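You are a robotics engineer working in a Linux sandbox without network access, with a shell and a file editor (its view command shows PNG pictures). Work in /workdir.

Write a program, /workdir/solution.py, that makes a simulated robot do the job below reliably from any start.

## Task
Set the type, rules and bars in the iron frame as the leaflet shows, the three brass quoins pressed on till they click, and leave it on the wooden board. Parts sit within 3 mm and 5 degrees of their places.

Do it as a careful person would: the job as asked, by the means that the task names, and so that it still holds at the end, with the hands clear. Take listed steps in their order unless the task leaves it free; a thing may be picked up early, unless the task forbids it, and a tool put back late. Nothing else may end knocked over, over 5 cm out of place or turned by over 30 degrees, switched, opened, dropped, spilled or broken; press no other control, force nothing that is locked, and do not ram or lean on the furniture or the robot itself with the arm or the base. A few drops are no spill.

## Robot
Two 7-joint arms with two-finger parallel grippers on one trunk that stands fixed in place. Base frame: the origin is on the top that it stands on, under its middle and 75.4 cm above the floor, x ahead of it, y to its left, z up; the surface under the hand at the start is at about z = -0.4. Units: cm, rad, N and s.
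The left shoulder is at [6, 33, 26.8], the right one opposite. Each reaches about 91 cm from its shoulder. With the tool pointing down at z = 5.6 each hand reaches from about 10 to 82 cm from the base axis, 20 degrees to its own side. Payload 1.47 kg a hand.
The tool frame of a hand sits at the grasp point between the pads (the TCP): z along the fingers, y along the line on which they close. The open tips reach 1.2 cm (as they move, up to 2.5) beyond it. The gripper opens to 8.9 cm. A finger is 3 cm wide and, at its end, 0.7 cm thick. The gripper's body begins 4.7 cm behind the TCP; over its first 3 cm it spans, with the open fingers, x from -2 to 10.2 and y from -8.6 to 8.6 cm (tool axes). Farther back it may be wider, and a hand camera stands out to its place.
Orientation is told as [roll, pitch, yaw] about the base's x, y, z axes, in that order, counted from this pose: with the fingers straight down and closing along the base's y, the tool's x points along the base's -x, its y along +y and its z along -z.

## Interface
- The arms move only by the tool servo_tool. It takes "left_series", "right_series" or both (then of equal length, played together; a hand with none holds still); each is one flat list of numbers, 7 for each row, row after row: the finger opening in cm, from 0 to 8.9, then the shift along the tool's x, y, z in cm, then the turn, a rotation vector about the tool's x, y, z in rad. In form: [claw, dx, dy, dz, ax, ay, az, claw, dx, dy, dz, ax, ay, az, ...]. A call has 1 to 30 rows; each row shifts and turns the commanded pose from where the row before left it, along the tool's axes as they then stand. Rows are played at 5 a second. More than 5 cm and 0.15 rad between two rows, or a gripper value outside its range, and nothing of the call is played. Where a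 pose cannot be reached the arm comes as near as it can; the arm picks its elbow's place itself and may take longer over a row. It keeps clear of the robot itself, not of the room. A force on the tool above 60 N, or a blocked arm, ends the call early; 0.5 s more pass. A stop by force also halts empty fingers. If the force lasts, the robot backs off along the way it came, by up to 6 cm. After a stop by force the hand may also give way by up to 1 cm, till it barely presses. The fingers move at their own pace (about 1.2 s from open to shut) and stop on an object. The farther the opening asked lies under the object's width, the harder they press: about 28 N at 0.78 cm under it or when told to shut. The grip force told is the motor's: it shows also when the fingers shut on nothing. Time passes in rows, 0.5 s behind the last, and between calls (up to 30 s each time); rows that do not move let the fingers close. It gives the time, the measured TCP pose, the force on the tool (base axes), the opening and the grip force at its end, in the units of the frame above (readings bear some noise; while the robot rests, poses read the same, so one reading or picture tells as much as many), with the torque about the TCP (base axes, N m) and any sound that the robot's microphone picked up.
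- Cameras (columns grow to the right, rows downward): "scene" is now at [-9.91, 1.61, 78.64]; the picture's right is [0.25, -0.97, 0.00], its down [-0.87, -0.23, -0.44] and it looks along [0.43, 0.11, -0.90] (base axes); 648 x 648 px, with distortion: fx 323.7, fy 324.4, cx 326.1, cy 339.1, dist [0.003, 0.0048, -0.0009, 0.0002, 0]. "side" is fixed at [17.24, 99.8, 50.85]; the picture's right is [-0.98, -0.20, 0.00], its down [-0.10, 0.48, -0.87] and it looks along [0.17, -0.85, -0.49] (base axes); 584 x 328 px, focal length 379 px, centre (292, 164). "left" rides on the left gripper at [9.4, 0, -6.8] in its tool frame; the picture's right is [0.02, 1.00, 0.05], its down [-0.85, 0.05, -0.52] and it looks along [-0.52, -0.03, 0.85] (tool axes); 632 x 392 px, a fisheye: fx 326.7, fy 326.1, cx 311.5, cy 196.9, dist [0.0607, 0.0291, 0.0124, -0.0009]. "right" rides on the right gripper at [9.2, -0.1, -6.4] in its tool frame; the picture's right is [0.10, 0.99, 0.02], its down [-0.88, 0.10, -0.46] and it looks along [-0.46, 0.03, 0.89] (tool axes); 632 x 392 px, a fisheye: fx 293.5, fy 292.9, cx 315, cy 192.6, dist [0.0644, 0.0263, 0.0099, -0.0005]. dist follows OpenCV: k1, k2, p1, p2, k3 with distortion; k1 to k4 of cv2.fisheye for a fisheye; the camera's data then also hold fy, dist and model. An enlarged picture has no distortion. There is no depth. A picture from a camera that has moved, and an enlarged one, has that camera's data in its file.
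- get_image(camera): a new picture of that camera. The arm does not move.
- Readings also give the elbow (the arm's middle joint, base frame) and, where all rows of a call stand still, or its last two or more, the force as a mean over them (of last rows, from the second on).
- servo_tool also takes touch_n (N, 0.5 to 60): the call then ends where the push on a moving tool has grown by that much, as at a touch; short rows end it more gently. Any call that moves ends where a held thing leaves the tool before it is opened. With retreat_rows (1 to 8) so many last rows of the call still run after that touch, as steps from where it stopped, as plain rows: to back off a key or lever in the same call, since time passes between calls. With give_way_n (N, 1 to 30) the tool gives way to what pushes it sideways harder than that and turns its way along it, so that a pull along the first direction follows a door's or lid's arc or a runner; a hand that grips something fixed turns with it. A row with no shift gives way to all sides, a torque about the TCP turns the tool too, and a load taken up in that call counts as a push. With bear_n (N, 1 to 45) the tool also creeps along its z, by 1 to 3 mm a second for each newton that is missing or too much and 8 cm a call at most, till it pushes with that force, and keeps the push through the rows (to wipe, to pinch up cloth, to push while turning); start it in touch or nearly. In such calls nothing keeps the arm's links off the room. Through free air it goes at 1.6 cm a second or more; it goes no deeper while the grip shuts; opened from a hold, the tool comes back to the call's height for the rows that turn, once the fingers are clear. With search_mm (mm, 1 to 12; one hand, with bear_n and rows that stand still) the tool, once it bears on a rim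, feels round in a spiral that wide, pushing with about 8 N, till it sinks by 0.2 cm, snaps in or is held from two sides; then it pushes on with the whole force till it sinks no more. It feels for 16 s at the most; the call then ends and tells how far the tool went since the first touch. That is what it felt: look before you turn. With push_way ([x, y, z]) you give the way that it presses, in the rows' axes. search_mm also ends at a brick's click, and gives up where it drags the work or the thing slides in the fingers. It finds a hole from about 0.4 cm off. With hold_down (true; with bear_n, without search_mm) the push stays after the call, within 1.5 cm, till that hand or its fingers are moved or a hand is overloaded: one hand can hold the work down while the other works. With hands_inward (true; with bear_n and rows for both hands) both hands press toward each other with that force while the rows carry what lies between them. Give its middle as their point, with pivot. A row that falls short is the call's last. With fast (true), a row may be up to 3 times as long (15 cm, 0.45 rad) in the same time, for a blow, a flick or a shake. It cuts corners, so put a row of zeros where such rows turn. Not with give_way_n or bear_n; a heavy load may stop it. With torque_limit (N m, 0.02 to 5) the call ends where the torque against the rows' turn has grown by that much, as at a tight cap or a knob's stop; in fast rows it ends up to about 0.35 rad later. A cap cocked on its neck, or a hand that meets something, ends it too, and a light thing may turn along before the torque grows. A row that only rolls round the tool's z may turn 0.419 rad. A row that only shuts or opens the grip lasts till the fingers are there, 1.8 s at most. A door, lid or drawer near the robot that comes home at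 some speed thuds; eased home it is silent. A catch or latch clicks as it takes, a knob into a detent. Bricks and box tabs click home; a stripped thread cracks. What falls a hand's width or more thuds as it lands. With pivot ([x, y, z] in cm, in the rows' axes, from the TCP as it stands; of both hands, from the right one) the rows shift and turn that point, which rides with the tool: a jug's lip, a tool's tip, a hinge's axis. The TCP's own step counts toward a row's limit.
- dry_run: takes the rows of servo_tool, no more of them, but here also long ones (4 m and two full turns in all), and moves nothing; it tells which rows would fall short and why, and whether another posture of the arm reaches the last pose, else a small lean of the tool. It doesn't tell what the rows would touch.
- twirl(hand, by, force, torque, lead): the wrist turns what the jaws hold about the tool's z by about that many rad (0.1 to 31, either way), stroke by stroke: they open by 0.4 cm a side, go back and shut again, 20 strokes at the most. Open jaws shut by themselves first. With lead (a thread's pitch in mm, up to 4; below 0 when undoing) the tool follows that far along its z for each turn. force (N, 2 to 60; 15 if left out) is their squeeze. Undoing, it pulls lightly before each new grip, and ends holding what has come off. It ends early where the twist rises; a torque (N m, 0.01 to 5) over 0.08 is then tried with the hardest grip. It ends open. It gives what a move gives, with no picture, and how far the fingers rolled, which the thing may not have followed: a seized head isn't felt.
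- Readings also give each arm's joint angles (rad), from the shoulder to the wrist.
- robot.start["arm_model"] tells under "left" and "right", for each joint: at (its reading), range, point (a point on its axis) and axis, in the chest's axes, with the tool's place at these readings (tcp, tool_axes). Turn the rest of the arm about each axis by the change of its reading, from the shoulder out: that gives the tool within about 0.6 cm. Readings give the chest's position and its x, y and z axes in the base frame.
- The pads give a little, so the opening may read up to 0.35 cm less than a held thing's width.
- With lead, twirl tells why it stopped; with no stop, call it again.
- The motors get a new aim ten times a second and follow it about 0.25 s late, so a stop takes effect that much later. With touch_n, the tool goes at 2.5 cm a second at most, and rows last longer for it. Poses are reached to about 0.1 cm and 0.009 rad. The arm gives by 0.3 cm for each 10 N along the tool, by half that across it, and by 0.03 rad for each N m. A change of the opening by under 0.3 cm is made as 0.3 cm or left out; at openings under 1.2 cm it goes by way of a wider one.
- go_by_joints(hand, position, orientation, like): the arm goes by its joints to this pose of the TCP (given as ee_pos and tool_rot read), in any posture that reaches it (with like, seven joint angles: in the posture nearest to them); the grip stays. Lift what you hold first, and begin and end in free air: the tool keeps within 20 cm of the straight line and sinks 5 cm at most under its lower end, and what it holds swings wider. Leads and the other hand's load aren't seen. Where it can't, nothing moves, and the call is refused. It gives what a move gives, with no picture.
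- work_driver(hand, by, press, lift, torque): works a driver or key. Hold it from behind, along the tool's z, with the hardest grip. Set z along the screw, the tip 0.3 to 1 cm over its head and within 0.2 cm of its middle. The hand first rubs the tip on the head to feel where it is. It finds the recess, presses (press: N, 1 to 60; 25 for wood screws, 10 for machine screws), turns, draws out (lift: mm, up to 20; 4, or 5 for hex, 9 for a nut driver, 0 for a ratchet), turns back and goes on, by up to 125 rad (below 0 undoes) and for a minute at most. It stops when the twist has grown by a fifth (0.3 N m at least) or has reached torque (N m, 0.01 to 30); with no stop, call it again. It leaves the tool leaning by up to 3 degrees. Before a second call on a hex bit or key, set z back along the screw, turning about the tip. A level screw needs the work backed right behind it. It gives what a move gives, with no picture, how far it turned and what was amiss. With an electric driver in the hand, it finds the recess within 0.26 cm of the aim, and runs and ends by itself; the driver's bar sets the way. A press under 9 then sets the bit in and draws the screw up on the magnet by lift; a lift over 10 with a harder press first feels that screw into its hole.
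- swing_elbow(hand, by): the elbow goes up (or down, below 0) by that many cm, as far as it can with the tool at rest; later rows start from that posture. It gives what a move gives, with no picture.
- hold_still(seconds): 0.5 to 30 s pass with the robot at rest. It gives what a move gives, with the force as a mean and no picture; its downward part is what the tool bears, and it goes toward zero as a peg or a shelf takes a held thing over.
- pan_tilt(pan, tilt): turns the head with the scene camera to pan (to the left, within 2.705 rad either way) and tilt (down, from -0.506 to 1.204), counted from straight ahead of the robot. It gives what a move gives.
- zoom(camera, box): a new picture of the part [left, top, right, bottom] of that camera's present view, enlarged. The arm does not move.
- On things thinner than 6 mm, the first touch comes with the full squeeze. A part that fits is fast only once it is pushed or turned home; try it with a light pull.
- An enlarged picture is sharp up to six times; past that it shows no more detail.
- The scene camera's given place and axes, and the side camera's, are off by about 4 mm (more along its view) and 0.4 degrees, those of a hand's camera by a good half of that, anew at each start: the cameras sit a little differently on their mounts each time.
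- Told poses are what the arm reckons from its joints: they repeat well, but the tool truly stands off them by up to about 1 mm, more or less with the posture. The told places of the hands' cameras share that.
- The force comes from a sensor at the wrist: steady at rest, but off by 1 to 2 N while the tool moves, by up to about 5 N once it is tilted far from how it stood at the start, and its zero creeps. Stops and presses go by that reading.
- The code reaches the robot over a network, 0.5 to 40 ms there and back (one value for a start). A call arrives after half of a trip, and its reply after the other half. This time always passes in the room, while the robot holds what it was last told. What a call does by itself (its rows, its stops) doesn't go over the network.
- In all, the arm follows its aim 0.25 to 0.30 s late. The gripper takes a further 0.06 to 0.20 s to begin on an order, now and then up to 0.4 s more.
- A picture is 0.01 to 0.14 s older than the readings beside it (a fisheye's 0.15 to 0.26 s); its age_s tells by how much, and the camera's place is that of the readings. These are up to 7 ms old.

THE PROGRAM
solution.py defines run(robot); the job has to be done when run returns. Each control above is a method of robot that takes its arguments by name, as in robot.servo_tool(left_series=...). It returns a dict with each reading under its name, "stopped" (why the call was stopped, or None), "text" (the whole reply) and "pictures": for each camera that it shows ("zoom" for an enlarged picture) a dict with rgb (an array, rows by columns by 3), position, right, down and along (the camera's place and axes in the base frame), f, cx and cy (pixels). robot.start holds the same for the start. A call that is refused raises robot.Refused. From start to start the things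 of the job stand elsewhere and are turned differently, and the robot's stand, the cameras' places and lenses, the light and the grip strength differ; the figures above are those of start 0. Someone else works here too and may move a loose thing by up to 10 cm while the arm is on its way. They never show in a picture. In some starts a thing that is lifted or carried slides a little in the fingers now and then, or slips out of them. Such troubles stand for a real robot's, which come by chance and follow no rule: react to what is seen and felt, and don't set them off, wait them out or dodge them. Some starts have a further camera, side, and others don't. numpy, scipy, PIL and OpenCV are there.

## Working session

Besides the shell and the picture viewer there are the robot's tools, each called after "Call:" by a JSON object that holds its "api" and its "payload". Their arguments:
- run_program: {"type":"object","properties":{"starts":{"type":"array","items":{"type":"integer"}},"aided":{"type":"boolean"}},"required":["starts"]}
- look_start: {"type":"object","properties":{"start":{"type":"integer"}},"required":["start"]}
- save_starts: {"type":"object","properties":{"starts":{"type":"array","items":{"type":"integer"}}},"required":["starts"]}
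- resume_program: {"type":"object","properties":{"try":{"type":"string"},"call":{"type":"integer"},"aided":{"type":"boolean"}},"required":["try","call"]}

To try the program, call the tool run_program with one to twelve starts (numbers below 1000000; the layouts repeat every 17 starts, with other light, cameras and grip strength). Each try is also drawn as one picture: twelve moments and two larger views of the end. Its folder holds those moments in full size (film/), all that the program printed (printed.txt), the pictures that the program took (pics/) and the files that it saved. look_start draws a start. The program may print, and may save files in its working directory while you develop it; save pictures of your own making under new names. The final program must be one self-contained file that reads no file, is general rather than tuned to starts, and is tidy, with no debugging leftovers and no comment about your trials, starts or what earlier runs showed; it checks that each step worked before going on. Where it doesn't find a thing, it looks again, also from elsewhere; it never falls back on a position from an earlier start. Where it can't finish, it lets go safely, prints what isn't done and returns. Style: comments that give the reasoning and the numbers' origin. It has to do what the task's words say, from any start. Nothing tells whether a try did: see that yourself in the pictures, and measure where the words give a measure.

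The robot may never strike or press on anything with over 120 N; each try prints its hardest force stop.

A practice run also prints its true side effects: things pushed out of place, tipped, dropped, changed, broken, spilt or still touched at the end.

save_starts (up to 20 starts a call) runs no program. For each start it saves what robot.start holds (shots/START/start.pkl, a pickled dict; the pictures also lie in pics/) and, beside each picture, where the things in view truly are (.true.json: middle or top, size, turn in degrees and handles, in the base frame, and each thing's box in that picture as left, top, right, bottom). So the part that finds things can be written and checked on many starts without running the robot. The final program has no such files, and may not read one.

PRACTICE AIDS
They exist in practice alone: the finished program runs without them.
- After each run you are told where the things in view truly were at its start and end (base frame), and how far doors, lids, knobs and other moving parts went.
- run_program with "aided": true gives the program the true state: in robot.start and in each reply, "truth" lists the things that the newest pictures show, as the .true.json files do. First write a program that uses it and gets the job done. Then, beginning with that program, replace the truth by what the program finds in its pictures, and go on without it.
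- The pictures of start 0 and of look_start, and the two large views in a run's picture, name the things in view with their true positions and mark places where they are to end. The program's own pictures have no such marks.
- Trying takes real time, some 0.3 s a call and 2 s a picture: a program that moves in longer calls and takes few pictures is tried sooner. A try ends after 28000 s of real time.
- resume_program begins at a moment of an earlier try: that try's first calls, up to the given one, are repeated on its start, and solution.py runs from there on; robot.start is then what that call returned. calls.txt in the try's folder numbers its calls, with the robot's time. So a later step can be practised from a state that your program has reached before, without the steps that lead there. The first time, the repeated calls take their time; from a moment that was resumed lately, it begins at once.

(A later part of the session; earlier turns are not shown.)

```bash
cd /workdir && ls . src runs && cat src/a_head.py && cat src/b_shapes.py
```

```text
.:
calib3.npy
cands.pkl
dev0.py
m2.py
m3.py
m4.py
meas.py
mont.py
pics
runs
shots
solution.py
src
start0
t1.py
t2.py
truths.py
v
vis.py

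runs:
002_start14
004_start14
005_start3
006_start0
006_start1
006_start10
006_start12
006_start16
006_start2
006_start4
006_start5
006_start7
006_start8
007_start8

src:
a_head.py
b_shapes.py
c_vision.py
d_arm.py
e_bench.py
z_dev.py
"""Set the letterpress forme "OPEN STUDIO" in the iron frame and lock it with the quoins.

Every part is found by matching the edges of its solid model in the pictures.
A finger needs room beside the part that it holds, so a part is set down a
finger's thickness short of its place and then slid home towards the frame's red
corner, which squares it up against its neighbours.  Lengths are in cm, angles
in rad, forces in N; a pose is a 4 x 4 matrix in the robot's base frame.
"""
import itertools
from collections import namedtuple

import cv2
import numpy as np
from scipy import fft
from scipy.spatial.transform import Rotation

PI = np.pi
X, Y, Z = np.eye(3)


# ---------------------------------------------------------------- geometry

def turn(vector):
    """The rotation matrix of a rotation vector."""
    return cv2.Rodrigues(np.asarray(vector, float))[0]


def make_pose(position=(0, 0, 0), axes=np.eye(3)):
    pose = np.eye(4)
    pose[:3, :3], pose[:3, 3] = axes, position
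    return pose


def flat_pose(x, y, z, yaw=0.0):
    return make_pose((x, y, z), turn(Z * yaw))


def inverse(pose):
    return make_pose(-pose[:3, 3] @ pose[:3, :3], pose[:3, :3].T)


def apply(pose, points):
    return np.asarray(points, float) @ pose[:3, :3].T + pose[:3, 3]


def shifted(pose, shift):
    return make_pose(pose[:3, 3] + shift, pose[:3, :3])


def yaw_of(pose):
    return np.arctan2(pose[1, 0], pose[0, 0])


def wrap(angle, period=2 * PI):
    return (angle + period / 2) % period - period / 2


def unit(vectors):
    return vectors / np.maximum(np.linalg.norm(vectors, axis=-1, keepdims=True), 1e-9)


class Box:
    """A solid block between the corners `low` and `high`, given in the axes of `pose`."""

    def __init__(self, pose, low, high):
        low, high = np.array(low, float), np.array(high, float)
        self.axes = pose[:3, :3]
        self.middle = apply(pose, (low + high) / 2)
        self.half = abs(high - low) / 2

    def corners(self):
        signs = np.array(list(itertools.product((-1, 1), repeat=3)))
        return self.middle + (signs * self.half) @ self.axes.T

    def gap(self, other):
        """The clearance along the face normal that parts the two best; below 0 they overlap."""
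        ways = np.hstack([self.axes, other.axes]).T
        spans = abs(ways @ self.axes) @ self.half + abs(ways @ other.axes) @ other.half
        return (abs(ways @ (other.middle - self.middle)) - spans).max()

    def hides(self, eye, points):
        """Which sight lines pass through the block before they reach their points."""
        start = (eye - self.middle) @ self.axes
        rays = (points - eye) @ self.axes + 1e-9
        one, two = (-self.half - start) / rays, (self.half - start) / rays
        enter, leave = np.minimum(one, two).max(-1), np.maximum(one, two).min(-1)
        return (enter < leave) & (enter < 1) & (enter > 0)


def least_gap(boxes, others):
    return min((a.gap(b) for a in boxes for b in others), default=99.0)


# ---------------------------------------------------------------- the kit
# Sizes of the kit's parts, measured on them and on the leaflet's view from above.
# A part's own origin is the middle of its foot.

BODY, TYPE_HIGH, LINE = 2.0, 2.33, 4.2      # a block's height, that with its relief, its length
FRAME_SIZE, WALL, BED = (22.2, 16.9, 2.0), 1.4, 0.5     # BED: thickness of the frame's floor
BOARD_THICK = 0.9
CORNER = np.array([WALL - FRAME_SIZE[0] / 2, FRAME_SIZE[1] / 2 - WALL])    # inside the red mark
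PINS = [(-6.44, -6.04), (3.16, -6.04), (8.66, 1.61)]
PIN_RADIUS, PIN_HIGH = 0.23, 0.95
QUOIN_PROFILE = [(0.75, 0.0), (0.98, 0.95), (0.98, 1.68), (0.68, 1.68), (0.68, 3.1)]  # radius, z


def rounded(x, y, r, quarters):
    """Corner arcs of radius r of the rectangle +-x, +-y; quarter 0 is the upper right one."""
    points = []
    for q in quarters:
        sx, sy = ((1, 1), (-1, 1), (-1, -1), (1, -1))[q]
        points += [(sx * (x - r) + r * np.cos(a), sy * (y - r) + r * np.sin(a))
                   for a in (q + np.linspace(0, 1, 5)) * PI / 2]
    return points


def with_half_turn(points):
    return points + [(-x, -y) for x, y in points]


def rectangle(x, y):
    return with_half_turn([(x, -y), (x, y)])


# Block width and the outlines of the mirrored relief, which lies to the left of each outline.
TYPE = {
    "star": (2.1, [with_half_turn([(.85, 0), (.32, .34), (0, 1.5), (-.32, .34)])]),
    "N": (3.3, [with_half_turn([(-1.45, 1.8), (-1.45, -1.8), (-.73, -1.8), (.83, .65),
                                (.83, -1.8)])]),
    "E": (2.5, [[(-1.05, 1.8), (-1.05, 1.18), (.43, 1.18), (.43, .31), (-.74, .31), (-.74, -.31),
                 (.43, -.31), (.43, -1.18), (-1.05, -1.18), (-1.05, -1.8), (1.05, -1.8),
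                 (1.05, 1.8)]]),
    "P": (2.8, [[(1.2, 1.8), (-.1, 1.8), (-.75, 1.6), (-1.2, 1.02), (-1.2, .27), (-.75, -.32),
                 (-.1, -.53), (.58, -.53), (.58, -1.8), (1.2, -1.8)],
                [(.58, 1.18), (.58, .09), (-.05, .09), (-.4, .22), (-.58, .48), (-.58, .8),
                 (-.4, 1.06), (-.05, 1.18)]]),
    "O": (3.2, [rounded(1.4, 1.8, 1.17, (0, 1, 2, 3)),
                rounded(.78, 1.18, .55, (0, 1, 2, 3))[::-1]]),
    "I": (1.4, [rectangle(.32, 1.8)]),
    "D": (3.1, [rounded(1.35, 1.8, 1.17, (1, 2)) + [(1.35, -1.8), (1.35, 1.8)],
                (rounded(.73, 1.18, .55, (1, 2)) + [(.73, -1.18), (.73, 1.18)])[::-1]]),
    "U": (3.0, [[(-.68, 1.8), (-1.3, 1.8)] + rounded(1.3, 1.8, 1.17, (2, 3))
                + [(1.3, 1.8), (.68, 1.8)] + rounded(.68, 1.18, .55, (2, 3))[::-1]]),
    "T": (2.75, [[(1.18, 1.8), (-1.18, 1.8), (-1.18, 1.18), (-.31, 1.18), (-.31, -1.8),
                  (.31, -1.8), (.31, 1.18), (1.18, 1.18)]]),
    "S": (2.55, [with_half_turn([(.69, 1.59), (.02, 1.8), (-.61, 1.63), (-1, 1.2), (-1.07, .95),
                                 (-.48, .77), (-.28, 1.11), (0, 1.18), (.29, 1.09), (.45, .87),
                                 (.44, .65), (.13, .45), (-.67, .13), (-1.06, -.41),
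                                 (-1.06, -1.07)])]),
}


class Shape:
    """A solid, as points along its edges.

    Each point has the normals of the two faces that meet there and shows when the
    number of those that face the camera lies in its range.  `marked` points outline
    the relief, whose `ink` ("dark" or "red") tells which way the colour changes.
    """

    def __init__(self, size, stuff, ink=None, period=PI):
        self.size, self.stuff, self.ink = np.array(size, float), stuff, ink
        self.period = period        # the turn after which it looks the same; 0 if it is round
        self.rows = []

    def line(self, a, b, one, two, facing=(1, 2), marked=False, count=None):
        a, b = np.array(a, float), np.array(b, float)
        # Short edges get more than their share of points: they alone tell where a bar ends.
        count = count or int(np.clip(np.linalg.norm(b - a) / 0.45, 6, 24))
        for share in (np.arange(count) + 0.5) / count:
            self.rows.append([*(a + (b - a) * share), *unit(b - a), *one, *two, *facing, marked])

    def sides(self, outline):
        corners = np.c_[outline, np.zeros(len(outline))]
        for a, b in zip(corners, np.roll(corners, -1, 0)):
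            yield a, b, np.cross(unit(b - a), Z)

    def block(self, high):
        for a, b, out in self.sides(rectangle(*self.size[:2] / 2)):
            self.line(a + Z * high, b + Z * high, Z, out)
            self.line(a, b, -Z, out)
            self.line(b, b + Z * high, out, unit(b - a), facing=(1, 1), count=3)
        return self

    def relief(self, outlines, low, high):
        # Where the relief's flank shows, its colour ends at the foot, elsewhere at the top.
        for a, b, out in itertools.chain(*map(self.sides, outlines)):
            count = int(np.clip(round(np.linalg.norm(b - a) / 0.22), 1, 30))
            self.line(a + Z * high, b + Z * high, Z, -out, (2, 2), True, count)
            self.line(a + Z * low, b + Z * low, Z, out, (2, 2), True, count)
        return self

    def finish(self):
        self.rows = np.array(self.rows)
        return self

    def edges(self, pose, eye):
        """The edge points that face the eye: places, directions, and which are marked."""
        sight = apply(inverse(pose), eye) - self.rows[:, :3]
        facing = sum((sight * self.rows[:, k:k + 3]).sum(1) > 0 for k in (6, 9))
        rows = self.rows[(facing >= self.rows[:, 12]) & (facing <= self.rows[:, 13])]
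        return apply(pose, rows[:, :3]), rows[:, 3:6] @ pose[:3, :3].T, rows[:, 14] > 0

    def box(self, pose, grow=0.0):
        return Box(pose, self.size * (-.5, -.5, 0) - grow, self.size * (.5, .5, 1) + grow)


def frame_shape():
    shape = Shape(FRAME_SIZE, "iron", "red", 2 * PI).block(FRAME_SIZE[2])
    top = Z * FRAME_SIZE[2]
    for a, b, out in shape.sides(rectangle(*abs(CORNER))):
        shape.line(a + top, b + top, Z, Z)
        shape.line(a + Z * BED, b + Z * BED, Z, -out, facing=(2, 2))
    mark = np.array(rectangle(1.45, 0.52)) + (-9.6, 7.75)
    return shape.relief([mark], top[2], top[2]).finish()


def quoin_shape(facets=24):
    radius, high = np.max(QUOIN_PROFILE, 0)
    shape = Shape((2 * radius, 2 * radius, high), "brass", period=0)
    for k in range(facets):
        before, out, after = (turn(Z * 2 * PI * (k + d) / facets) @ X for d in (-.5, 0, .5))
        along = np.cross(Z, out) * 0.05
        for (r0, z0), (r1, z1) in zip(QUOIN_PROFILE, QUOIN_PROFILE[1:]):
            if z1 > z0:
                slope = Z * (r0 - r1) / (z1 - z0)
                shape.line(out * r0 + Z * z0, out * r1 + Z * z1, before + slope, after + slope,
                           facing=(1, 1), count=4)
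        # The knob hides the far side of the lower rims.
        for (r, z), face in zip(QUOIN_PROFILE[::2], (out - 0.3 * Z, out + 0.15 * Z, Z)):
            shape.line(out * r + Z * z - along, out * r + Z * z + along, face, face, count=1)
    return shape.finish()


def make_shapes():
    shapes = {"frame": frame_shape(), "quoin": quoin_shape()}
    for name, (width, outlines) in TYPE.items():
        shape = Shape((width, LINE, TYPE_HIGH), "wood", "red" if name == "star" else "dark",
                      PI if name in ("star", "N", "O", "I", "S") else 2 * PI)
        shapes[name] = shape.block(BODY).relief(outlines, BODY, TYPE_HIGH).finish()
    rule = Shape((16.0, 0.8, TYPE_HIGH), "wood", "red").block(BODY)
    shapes["rule"] = rule.relief([rectangle(7.88, 0.18)], BODY, TYPE_HIGH).finish()
    for name, length in (("long bar", 16.0), ("short bar", 10.8)):
        shapes[name] = Shape((length, 1.2, 1.7), "hardwood").block(1.7).finish()
    return shapes


SHAPES = make_shapes()
```

```bash
cd /workdir && cat src/c_vision.py
```

```text
# ---------------------------------------------------------------- seeing
# Pictures are kept as logarithms, so that neither exposure nor colour cast
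# changes the step across an edge.

INK = {"dark": np.float32([-.6, -.4, 0]), "red": np.float32([1, -1.7, .7])}
EDGE_STEP = {None: 0.035, "dark": 0.06, "red": 0.04}   # slope per pixel that counts as half an edge

SURE, LIKELY = 0.64, 0.5        # scores for finding a thing anew, and again where it was expected


class View:
    """A picture with its camera's geometry; `blocks` are solids known to be in the way."""

    def __init__(self, picture, blocks=()):
        self.picture, self.blocks = picture, list(blocks)
        self.log = np.log(cv2.GaussianBlur(np.float32(picture["rgb"]), (0, 0), 0.7) + 20)
        self.correct(np.zeros(6))

    def correct(self, error):
        """Allow for the camera's error on its mount: a shift and a turn, in its own axes."""
        axes = np.array([self.picture[k] for k in ("right", "down", "along")], float).T
        self.eye = np.array(self.picture["position"], float) + axes @ error[:3]
        self.axes = axes @ turn(error[3:])

    def project(self, points):
        return to_pixels(self.picture, (points - self.eye) @ self.axes)

    def covers(self, points, margin=3):
        pixels = self.project(points)
        limit = np.array(self.log.shape[1::-1]) - 1 - margin
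        return ((pixels > margin) & (pixels < limit)).all(-1)

    def sees(self, points, blocks=()):
        seen = self.covers(points)
        for block in [*self.blocks, *blocks]:
            seen &= ~block.hides(self.eye, points)
        return seen

    def sample(self, pixels):
        return cv2.remap(self.log, np.float32(pixels), None, cv2.INTER_LINEAR,
                         borderMode=cv2.BORDER_REPLICATE)

    def colours(self, points):
        return self.sample(self.project(points)[None])[0]

    def scale(self, point):
        """Pixels per cm at that point."""
        return self.picture["f"] / np.linalg.norm(point - self.eye)


def to_pixels(camera, points):
    """Project points given in the camera's axes; enlarged pictures have no distortion."""
    flat = points[..., :2] / np.maximum(points[..., 2:], 1e-3)
    if camera.get("model") == "fisheye":
        radius = np.maximum(np.linalg.norm(flat, axis=-1, keepdims=True), 1e-9)
        angle = np.arctan(radius)
        flat = flat * angle * np.polyval([*camera["dist"][::-1], 1], angle ** 2) / radius
    focal = (camera["f"], camera.get("fy", camera["f"]))
    return flat * focal + (camera["cx"] - 0.5, camera["cy"] - 0.5)


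class Plan:
    """A square of a view, redrawn as seen from straight above at the height of `middle`."""
    CELL = 0.125

    def __init__(self, view, middle, half):
        self.view, self.middle = view, np.array(middle, float)
        self.n = fft.next_fast_len(int(2 * half / self.CELL))
        steps = (np.arange(self.n) - self.n // 2) * self.CELL
        self.grid = self.middle + np.stack([*np.meshgrid(steps, steps), np.zeros((self.n,) * 2)], -1)
        image = cv2.GaussianBlur(view.sample(view.project(self.grid)), (0, 0), 0.6)
        dx, dy = (cv2.Sobel(image, -1, a, 1 - a, scale=1 / 8) for a in (1, 0))
        self.slope = (dx + 1j * dy) * view.covers(self.grid)[..., None]
        self.spectra = {}

    def spectrum(self, ink):
        """Edge directions as complex numbers; doubled in angle where their sign is unknown."""
        if ink not in self.spectra:
            if ink:
                slope = self.slope @ INK[ink]
                field = slope / np.hypot(abs(slope), 1.5 * EDGE_STEP[ink])
            else:
                power = (abs(self.slope) ** 2).mean(-1)
                nearby = cv2.blur(power, (5, 5))
                field = (self.slope ** 2).mean(-1) / (np.maximum(power, 1.5 * nearby)
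                                                      + (0.7 * EDGE_STEP[None]) ** 2)
            self.spectra[ink] = fft.fft2(np.complex64(field))
        return self.spectra[ink]

    def match(self, shape, pose):
        """How well the shape's upper edges fit, for every shift of the pose across the plan."""
        eye = self.view.eye
        points, ways, marked = shape.edges(pose, eye)
        upper = (points[:, 2] > self.middle[2] - 0.6) & (abs(ways[:, 2]) < 0.5)
        points, ways, marked = points[upper], ways[upper], marked[upper]
        points = eye + (points - eye) * (self.middle[2] - eye[2]) / (points[:, 2:] - eye[2])
        cells = np.rint((points - self.middle)[:, :2] / self.CELL).astype(int) % self.n
        inward = 1j * (ways[:, 0] + 1j * ways[:, 1])
        total = 0
        for ink, chosen, values in ((None, ~marked, inward ** 2), (shape.ink, marked, inward)):
            if chosen.any():
                stencil = np.zeros((self.n, self.n), np.complex64)
                np.add.at(stencil, (cells[chosen, 1], cells[chosen, 0]), values[chosen])
                total = total + self.spectrum(ink) * fft.fft2(stencil).conj()
        return fft.ifft2(total).real / len(points)


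def resting(shape, axes, x, y, level):
    """The pose with these axes in which the shape's middle is over x, y and it lies on `level`."""
    box = shape.box(make_pose(axes=axes))
    return make_pose((x - box.middle[0], y - box.middle[1], level - box.corners()[:, 2].min()), axes)


def guesses(view, shape, spot, reach, plans, lie=np.eye(3), yaws=None, most=4):
    """Likely poses of a shape within `reach` of `spot`, which is on the surface that bears it."""
    box = shape.box(resting(shape, lie, *spot))
    radius = np.linalg.norm((box.corners() - box.middle)[:, :2], axis=1).max()
    key = (round(box.corners()[:, 2].max(), 2), 3 * np.ceil(radius / 3))
    if key not in plans:
        plans[key] = Plan(view, (spot[0], spot[1], key[0]), reach + key[1] + 0.3)
    plan = plans[key]
    if yaws is None:
        # Steps in which the shape's farthest point moves by 3 mm.
        period = shape.period if lie[2, 2] > 0.9 else 2 * PI
        yaws = np.linspace(0, period, max(1, int(period * radius / 0.3)), endpoint=False)
    poses = [resting(shape, turn(Z * yaw) @ lie, *spot) for yaw in yaws]
    best, which = np.full((plan.n, plan.n), -1, np.float32), np.zeros((plan.n, plan.n), int)
    for k, pose in enumerate(poses):
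        score = plan.match(shape, pose)
        which[score > best] = k
        best = np.maximum(best, score)
    inside = abs(plan.grid - plan.middle).max(-1) <= reach
    peaks = np.argwhere((best == cv2.dilate(best, np.ones((7, 7)))) & (best > 0.3) & inside)
    peaks = sorted(map(tuple, peaks), key=lambda cell: -best[cell])[:most]
    return [shifted(poses[which[cell]], plan.grid[cell] - plan.middle) for cell in peaks]


def trace(view, shape, pose, reach, blocks=()):
    """Look across each visible edge point for the edge in the picture, up to `reach` pixels off.

    Gives the points, their normals in the picture, the offsets found (pixels), how
    sure each edge is (0 to 1), which are marked, and the share of the shape in sight.
    """
    points, ways, marked = shape.edges(pose, view.eye)
    seen = view.sees(points, blocks)
    if seen.sum() < 12:
        return None
    points, ways, marked = points[seen], ways[seen], marked[seen]
    pixels = view.project(points)
    along = unit(view.project(points + 0.01 * ways) - pixels)
    across = np.c_[along[:, 1], -along[:, 0]]
    offsets = np.arange(-np.ceil(2 * reach) - 3, np.ceil(2 * reach) + 4) / 2
    line = pixels[:, None] + offsets[:, None] * across[:, None]
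    before, middle, after = (view.sample(line + k * along[:, None]) for k in (-1.5, 0, 1.5))
    profile = (before + middle + after) / 3
    slope, askew = (profile[:, 4:] - profile[:, :-4]) / 2, (after - before)[:, 2:-2] / 3
    strength = (np.linalg.norm(slope, axis=-1) - np.linalg.norm(askew, axis=-1)) / 3 ** 0.5
    strength /= EDGE_STEP[None]
    if marked.any():
        ink = INK[shape.ink]
        strength[marked] = (slope[marked] @ ink - abs(askew[marked] @ ink)) / EDGE_STEP[shape.ink]
    left, here, right, offsets = strength[:, :-2], strength[:, 1:-1], strength[:, 2:], offsets[3:-3]
    crest = np.where((here >= left) & (here > right), np.maximum(here, 0), 0)
    pick = np.arange(len(points)), (crest ** 0.5 * np.exp(-(offsets / reach) ** 2)).argmax(1)
    bend = np.minimum(left + right - 2 * here, -1e-6)[pick]
    found = offsets[pick[1]] + np.clip(0.25 * (left - right)[pick] / bend, -0.25, 0.25)
    sure = crest[pick] ** 2 / (crest[pick] ** 2 + 0.5)
    return points, across, found, sure, marked, seen.mean()


def pixel_slopes(view, points, across):
    """How many pixels each point moves across its edge per cm along the base's axes."""
    pixels = view.project(points)
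    return np.stack([((view.project(points + 0.01 * way) - pixels) * across).sum(1) / 0.01
                     for way in (X, Y, Z)], 1)


FLAT, ANY_HEIGHT, ANY_WAY = (0, 1, 5), (0, 1, 2, 5), (0, 1, 2, 3, 4, 5)


def refine(views, shape, pose, free=FLAT, blocks=(), reaches=(.22, .15, .1, .08)):
    """Draw the pose onto the edges in the views; `free` lists the shifts and turns allowed."""
    free = [k for k in free if shape.period or k != 5 or len(free) == 6]
    for reach in reaches:
        middle = shape.box(pose).middle
        normal, wanted = 1e-1 * np.eye(len(free)), np.zeros(len(free))
        for view in views:
            pixels = max(1.3, reach * view.scale(middle))
            traced = trace(view, shape, pose, pixels, blocks)
            if traced:
                points, across, found, sure, marked, _ = traced
                slopes = pixel_slopes(view, points, across)
                slopes = np.c_[slopes, np.cross(points - middle, slopes)][:, free]
                weights = sure * (1 + marked) / (1 + (1.5 * found / pixels) ** 2)
                normal += slopes.T @ (slopes * weights[:, None])
                wanted += slopes.T @ (found * weights)
        step = np.zeros(6)
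        step[free] = np.linalg.solve(normal, wanted)
        pose = make_pose(middle + step[:3], turn(step[3:])) @ shifted(pose, -middle)
    return pose


def right_colour(view, shape, pose, blocks):
    """Whether the faces in sight have roughly the colour of the shape's stuff."""
    if shape.period:
        box = Box(pose, shape.size * (-.5, -.5, 0), (*shape.size[:2] / 2, min(shape.size[2], BODY)))
        pairs = np.array(list(itertools.product(np.linspace(-.8, .8, 6), repeat=2)))
        spots = np.zeros((0, 3))
        for axis, sign in itertools.product(range(3), (-1, 1)):
            face = box.middle + (np.insert(pairs, axis, sign, 1) * box.half) @ box.axes.T
            spots = np.r_[spots, face[unit(view.eye - face) @ box.axes[:, axis] * sign > 0.2]]
    else:
        spots = apply(pose, list(itertools.product((-.4, 0, .4), (-.4, 0, .4), (.8, 1.6, 2.4, 3))))
    spots = spots[view.sees(spots, blocks)]
    if shape.stuff == "iron" or len(spots) < 5:
        return True
    red, green, blue = view.colours(spots).T
    # Iron and paper are grey, give or take 0.1 of colour cast; wood and brass are well beyond that.
    if shape.stuff == "hardwood":
        return np.percentile(red - green, 70) > 0.09
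    return np.percentile(red - blue, 85) > 0.2


def judge(view, shape, pose, blocks=()):
    """From 0 to 1: how well the view bears out the shape at that pose."""
    reach = max(1.3, 0.08 * view.scale(pose[:3, 3]))
    traced = trace(view, shape, pose, reach, blocks)
    if not traced or not right_colour(view, shape, pose, blocks):
        return 0.0
    points, _, found, sure, marked, in_sight = traced
    support = sure / (1 + (found / reach) ** 4)
    overall = np.mean([support[group].mean() for group in (marked, ~marked) if group.sum() > 5])
    # A thing that fits along its sides but lacks an end is a piece of something else.
    local = apply(inverse(pose), points)[:, :2] / shape.size[:2]
    side = np.c_[local, -local].argmax(1)
    weakest = min(support[side == k].mean() for k in range(4) if (side == k).sum() > 2)
    return (0.75 * overall + 0.25 * weakest) * min(1.0, 0.6 + 0.7 * in_sight)


def in_sight(view, shape, pose, blocks=()):
    """The share of the shape's edges that the view would show."""
    return view.sees(shape.edges(pose, view.eye)[0], blocks).mean()


def relocate(view, shape, pose, reach, blocks=(), free=FLAT):
    """The best fit, and its score, within `reach` and a few degrees of a known pose."""
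    box = shape.box(pose)
    spot = (*box.middle[:2], box.corners()[:, 2].min())
    yaws = np.arange(-3, 4) * 0.25 / box.half.max() if shape.period else [0]
    starts = [pose] + guesses(view, shape, spot, reach, {}, pose[:3, :3], yaws, most=3)
    fits = [refine([view], shape, start, free, blocks) for start in starts]
    return max(((fit, judge(view, shape, fit, blocks)) for fit in fits), key=lambda f: f[1])


def calibrate(views, pose):
    """Fit a hand camera's mounting error and the frame's pose together; gives both.

    The views look from different sides, so an error of the mount moves the frame
    differently in each.  The frame's height has to be known, by touch.
    """
    error = np.zeros(6)
    prior = np.r_[0, 0, 0, [0.25 ** -2] * 3, [0.005 ** -2] * 3]    # told: some 2.5 mm, 0.25 degrees
    for reach in (.6, .45, .3, .2, .15, .1, .1):
        normal, wanted = np.diag(prior + 1e-3), -prior * np.r_[0, 0, 0, error]
        for view in views:
            view.correct(error)
            pixels = max(1.5, reach * view.scale(pose[:3, 3]))
            points, across, found, sure, _, _ = trace(view, SHAPES["frame"], pose, pixels)
            slopes = pixel_slopes(view, points, across)
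            slopes = np.c_[slopes[:, :2], np.cross(points - pose[:3, 3], slopes)[:, 2],
                           -slopes @ view.axes, -np.cross(points - view.eye, slopes) @ view.axes]
            # The points of one picture share the arm's error, so ten count as one.
            weights = 0.1 * sure / (1 + (2 * found / pixels) ** 2)
            normal += slopes.T @ (slopes * weights[:, None])
            wanted += slopes.T @ (found * weights)
        step = np.linalg.solve(normal, wanted)
        pose = flat_pose(*(pose[:2, 3] + step[:2]), pose[2, 3], yaw_of(pose) + step[2])
        error += step[3:]
    return error, pose
```

```bash
cd /workdir && cat src/d_arm.py
```

```text
# ---------------------------------------------------------------- the arms

WIDE = 8.9
DOWN = np.diag([-1.0, 1.0, -1.0])       # the tool's axes at zero roll, pitch and yaw
SHOULDERS = {"left": np.array([6.0, 33.0]), "right": np.array([6.0, -33.0])}
# A finger is a plate with a rib on its back that starts a little above the tip.
FINGER_HALF, PLATE, RIB_HALF, RIB, RIB_START = 1.55, 0.68, 0.8, 1.25, 0.7


def tip_reach(opening):
    """How far the tips stand beyond the TCP: they swing on 5.47 cm links, from 1.2 to 2.5."""
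    return 2.5 - 5.47 + np.sqrt(5.47 ** 2 - (opening / 2 - 0.9) ** 2)


def tool_axes(heading, lean=0.0):
    """Fingers down at this yaw; a lean above 0 raises the camera's side of the hand."""
    return turn(Z * heading) @ DOWN @ turn(Y * lean)


def heading_of(pose):
    return np.arctan2(-pose[0, 1], pose[1, 1])


def finger_boxes(pose, opening, closed=None, grow=0.0):
    """The room that the fingers take between the openings `closed` and `opening`."""
    closed = opening if closed is None else closed
    inner, outer, tip = closed / 2 - grow, opening / 2 + grow, tip_reach(closed) + grow
    return [Box(pose, (-half - grow, side * inner, tip - 4.5),
                (half + grow, side * (outer + thick), tip - start))
            for half, thick, start in ((FINGER_HALF, PLATE, 0), (RIB_HALF, RIB, RIB_START))
            for side in (-1, 1)]


def palm_boxes(pose, opening):
    """The fingers' linkages, the gripper's body and the camera."""
    knuckle = tip_reach(opening) - 4.0
    links = [Box(pose, (-1.4, side * (opening / 2 - 0.2), -9),
                 (1.4, side * (opening / 2 + out), knuckle - back))
             for out, back in ((1.8, 0), (4.2, 1.2)) for side in (-1, 1)]
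    return links + [Box(pose, (-3.8, -5.2, -18), (3.2, 5.2, -4.7)),
                    Box(pose, (7.6, -2, -9.5), (11, 2, -5.6))]


class Arm:
    """One arm.  `aim` follows the pose that the robot was last told, from which rows count."""

    def __init__(self, robot, name):
        self.robot, self.name, self.shoulder = robot, name, SHOULDERS[name]
        self.side = np.sign(self.shoulder[1])
        self.reply = robot.start
        self.aim, self.claw = self.pose, WIDE
        model = robot.start["arm_model"][name]
        self.wrist_sense = -np.sign(np.dot(model["axis"][6], np.array(model["tool_axes"])[2]))
        self.lens = robot.start["pictures"][name]
        axes = np.array([self.lens[k] for k in ("right", "down", "along")]).T
        self.mount = inverse(self.pose) @ make_pose(self.lens["position"], axes)
        self.camera_error = np.zeros(6)
        self.level = None       # the board's height as this arm feels it

    @property
    def pose(self):
        axes = Rotation.from_euler("xyz", self.reply[self.name + "_tool_rot"]).as_matrix()
        return make_pose(self.reply[self.name + "_ee_pos"], axes @ DOWN)

    @property
    def opening(self):
        return self.reply[self.name + "_grip_width"]

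    def rows(self, goals, claw, step, spin):
        rows, start = [], self.aim
        for goal, length in zip(goals, np.broadcast_to(step, len(goals))):
            shift = goal[:3, 3] - start[:3, 3]
            twist = Rotation.from_matrix(start[:3, :3].T @ goal[:3, :3]).as_rotvec()
            n = int(np.ceil(max(np.linalg.norm(shift) / length, np.linalg.norm(twist) / spin, 0.1)))
            for k in range(n):
                axes = start[:3, :3] @ turn(twist * k / n)
                rows.append([claw, *(shift @ axes / n), *(twist / n)])
            start = goal
        return rows

    def series(self, rows):
        return {self.name + "_series": [float(value) for row in rows for value in row]}

    def move(self, *goals, claw=None, step=4.0, rest=0, **options):
        """Go through the poses in straight lines, `step` cm a row; True if the tool got there."""
        self.claw = self.claw if claw is None else float(np.clip(claw, 0, WIDE))
        rows = self.rows(goals, self.claw, step, 0.145) + [[self.claw] + [0] * 6] * rest
        goal = goals[-1] if goals else self.aim
        for k in range(0, len(rows), 30):
            self.reply = self.robot.servo_tool(**self.series(rows[k:k + 30]), **options)
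            if self.reply["stopped"]:
                break
        miss = inverse(goal) @ self.pose
        twist = Rotation.from_matrix(miss[:3, :3]).as_rotvec()
        if self.reply["stopped"] or np.linalg.norm(miss[:3, 3]) > 0.4 or np.linalg.norm(twist) > 0.04:
            self.aim = self.pose
            return False
        # Each arrival is off by a chance half millimetre; only a lasting offset is taken over.
        self.aim = goal @ make_pose(0.3 * miss[:3, 3], turn(0.3 * twist)) if goals else goal
        return True

    def grip(self, opening):
        self.move(claw=opening, rest=1)

    def polar(self, pose):
        """Bearing and distance from the shoulder, and the wrist's winding from 0 to 2 pi.

        The last joint's two ends both lie where the camera is on the shoulder's side.
        """
        x, y = pose[:2, 3] - self.shoulder
        bearing = np.arctan2(y, x)
        return np.array([bearing, np.hypot(x, y), (heading_of(pose) - bearing) % (2 * PI)])

    def route(self, goal, height):
        """Poses up to `height`, round the arm's base and down, turning the way the wrist allows."""
        start, end = self.polar(self.aim), self.polar(goal)
        wrist = PI + self.wrist_sense * self.reply[self.name + "_joint angles"][6]
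        start[2] = wrist + wrap(start[2] - wrist)
        if abs(start[2] + wrap(end[2] - start[2]) - PI) < PI + 0.15:
            end[2] = start[2] + wrap(end[2] - start[2])
        tilts = [turn(-Z * heading_of(pose)) @ pose[:3, :3] for pose in (self.aim, goal)]
        twist = Rotation.from_matrix(tilts[0].T @ tilts[1]).as_rotvec()
        heights = max(self.aim[2, 3], height), max(goal[2, 3], height)
        swing, _, wind = end - start
        n = int(np.ceil(max(abs(swing), abs(swing + wind), 0.1) / 0.42))
        poses = []
        for share in np.linspace(0, 1, n + 1):
            bearing, radius, winding = start + (end - start) * share
            # A hand that turns needs some 24 cm from the shoulder's axis to clear the arm's base.
            radius = max(radius, 24) if 0 < share < 1 else radius
            x, y = self.shoulder + radius * np.array([np.cos(bearing), np.sin(bearing)])
            poses.append(make_pose((x, y, np.interp(share, (0, 1), heights)),
                                   turn(Z * (bearing + winding)) @ tilts[0] @ turn(twist * share)))
        return poses[int(heights[0] - self.aim[2, 3] < 0.05):] + [goal] * int(heights[1] > goal[2, 3])

    def travel(self, goal, height, claw=None):
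        # Two rows of rest, because a picture is up to a quarter second older than the readings.
        return self.move(*self.route(goal, height), claw=claw, rest=2)

    def can_follow(self, goals, claw):
        try:
            reply = self.robot.dry_run(**self.series(self.rows(goals, claw, 99, 9)))
        except self.robot.Refused:
            return False
        return "fall short" not in reply["text"]

    def park(self, bearing=0.7):
        """Stand off to the arm's own side, in a plain posture with the elbow up."""
        x, y = self.shoulder + 32 * np.array([np.cos(bearing), self.side * np.sin(bearing)])
        goal = make_pose((x, y, 26), tool_axes(self.side * (bearing + PI / 2)))
        if np.linalg.norm(goal - self.pose) < 0.5:
            return
        if not (self.can_follow(self.route(goal, 14), self.claw) and self.travel(goal, 14)):
            self.move(shifted(self.aim, Z * max(0, 18 - self.aim[2, 3])))
            try:
                self.reply = self.robot.go_by_joints(
                    hand=self.name, position=[float(x), float(y), 26.0],
                    orientation=[0.0, 0.0, float(heading_of(goal))],
                    like=[-bearing, -0.4, 0, 2.4, 0, 1.1, -PI / 2])
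            except self.robot.Refused:
                pass
            self.aim = self.pose

    def outline(self):
        return finger_boxes(self.pose, self.opening, grow=0.12) + palm_boxes(self.pose, self.opening)

    def look(self, box=None):
        """A view from the hand's camera; with `box`, that part of it enlarged."""
        if box is None:
            picture = self.robot.get_image(camera=self.name)["pictures"][self.name]
        else:
            picture = self.robot.zoom(camera=self.name, box=box)["pictures"]["zoom"]
        view = View(picture, self.outline())
        view.correct(self.camera_error)
        return view
```

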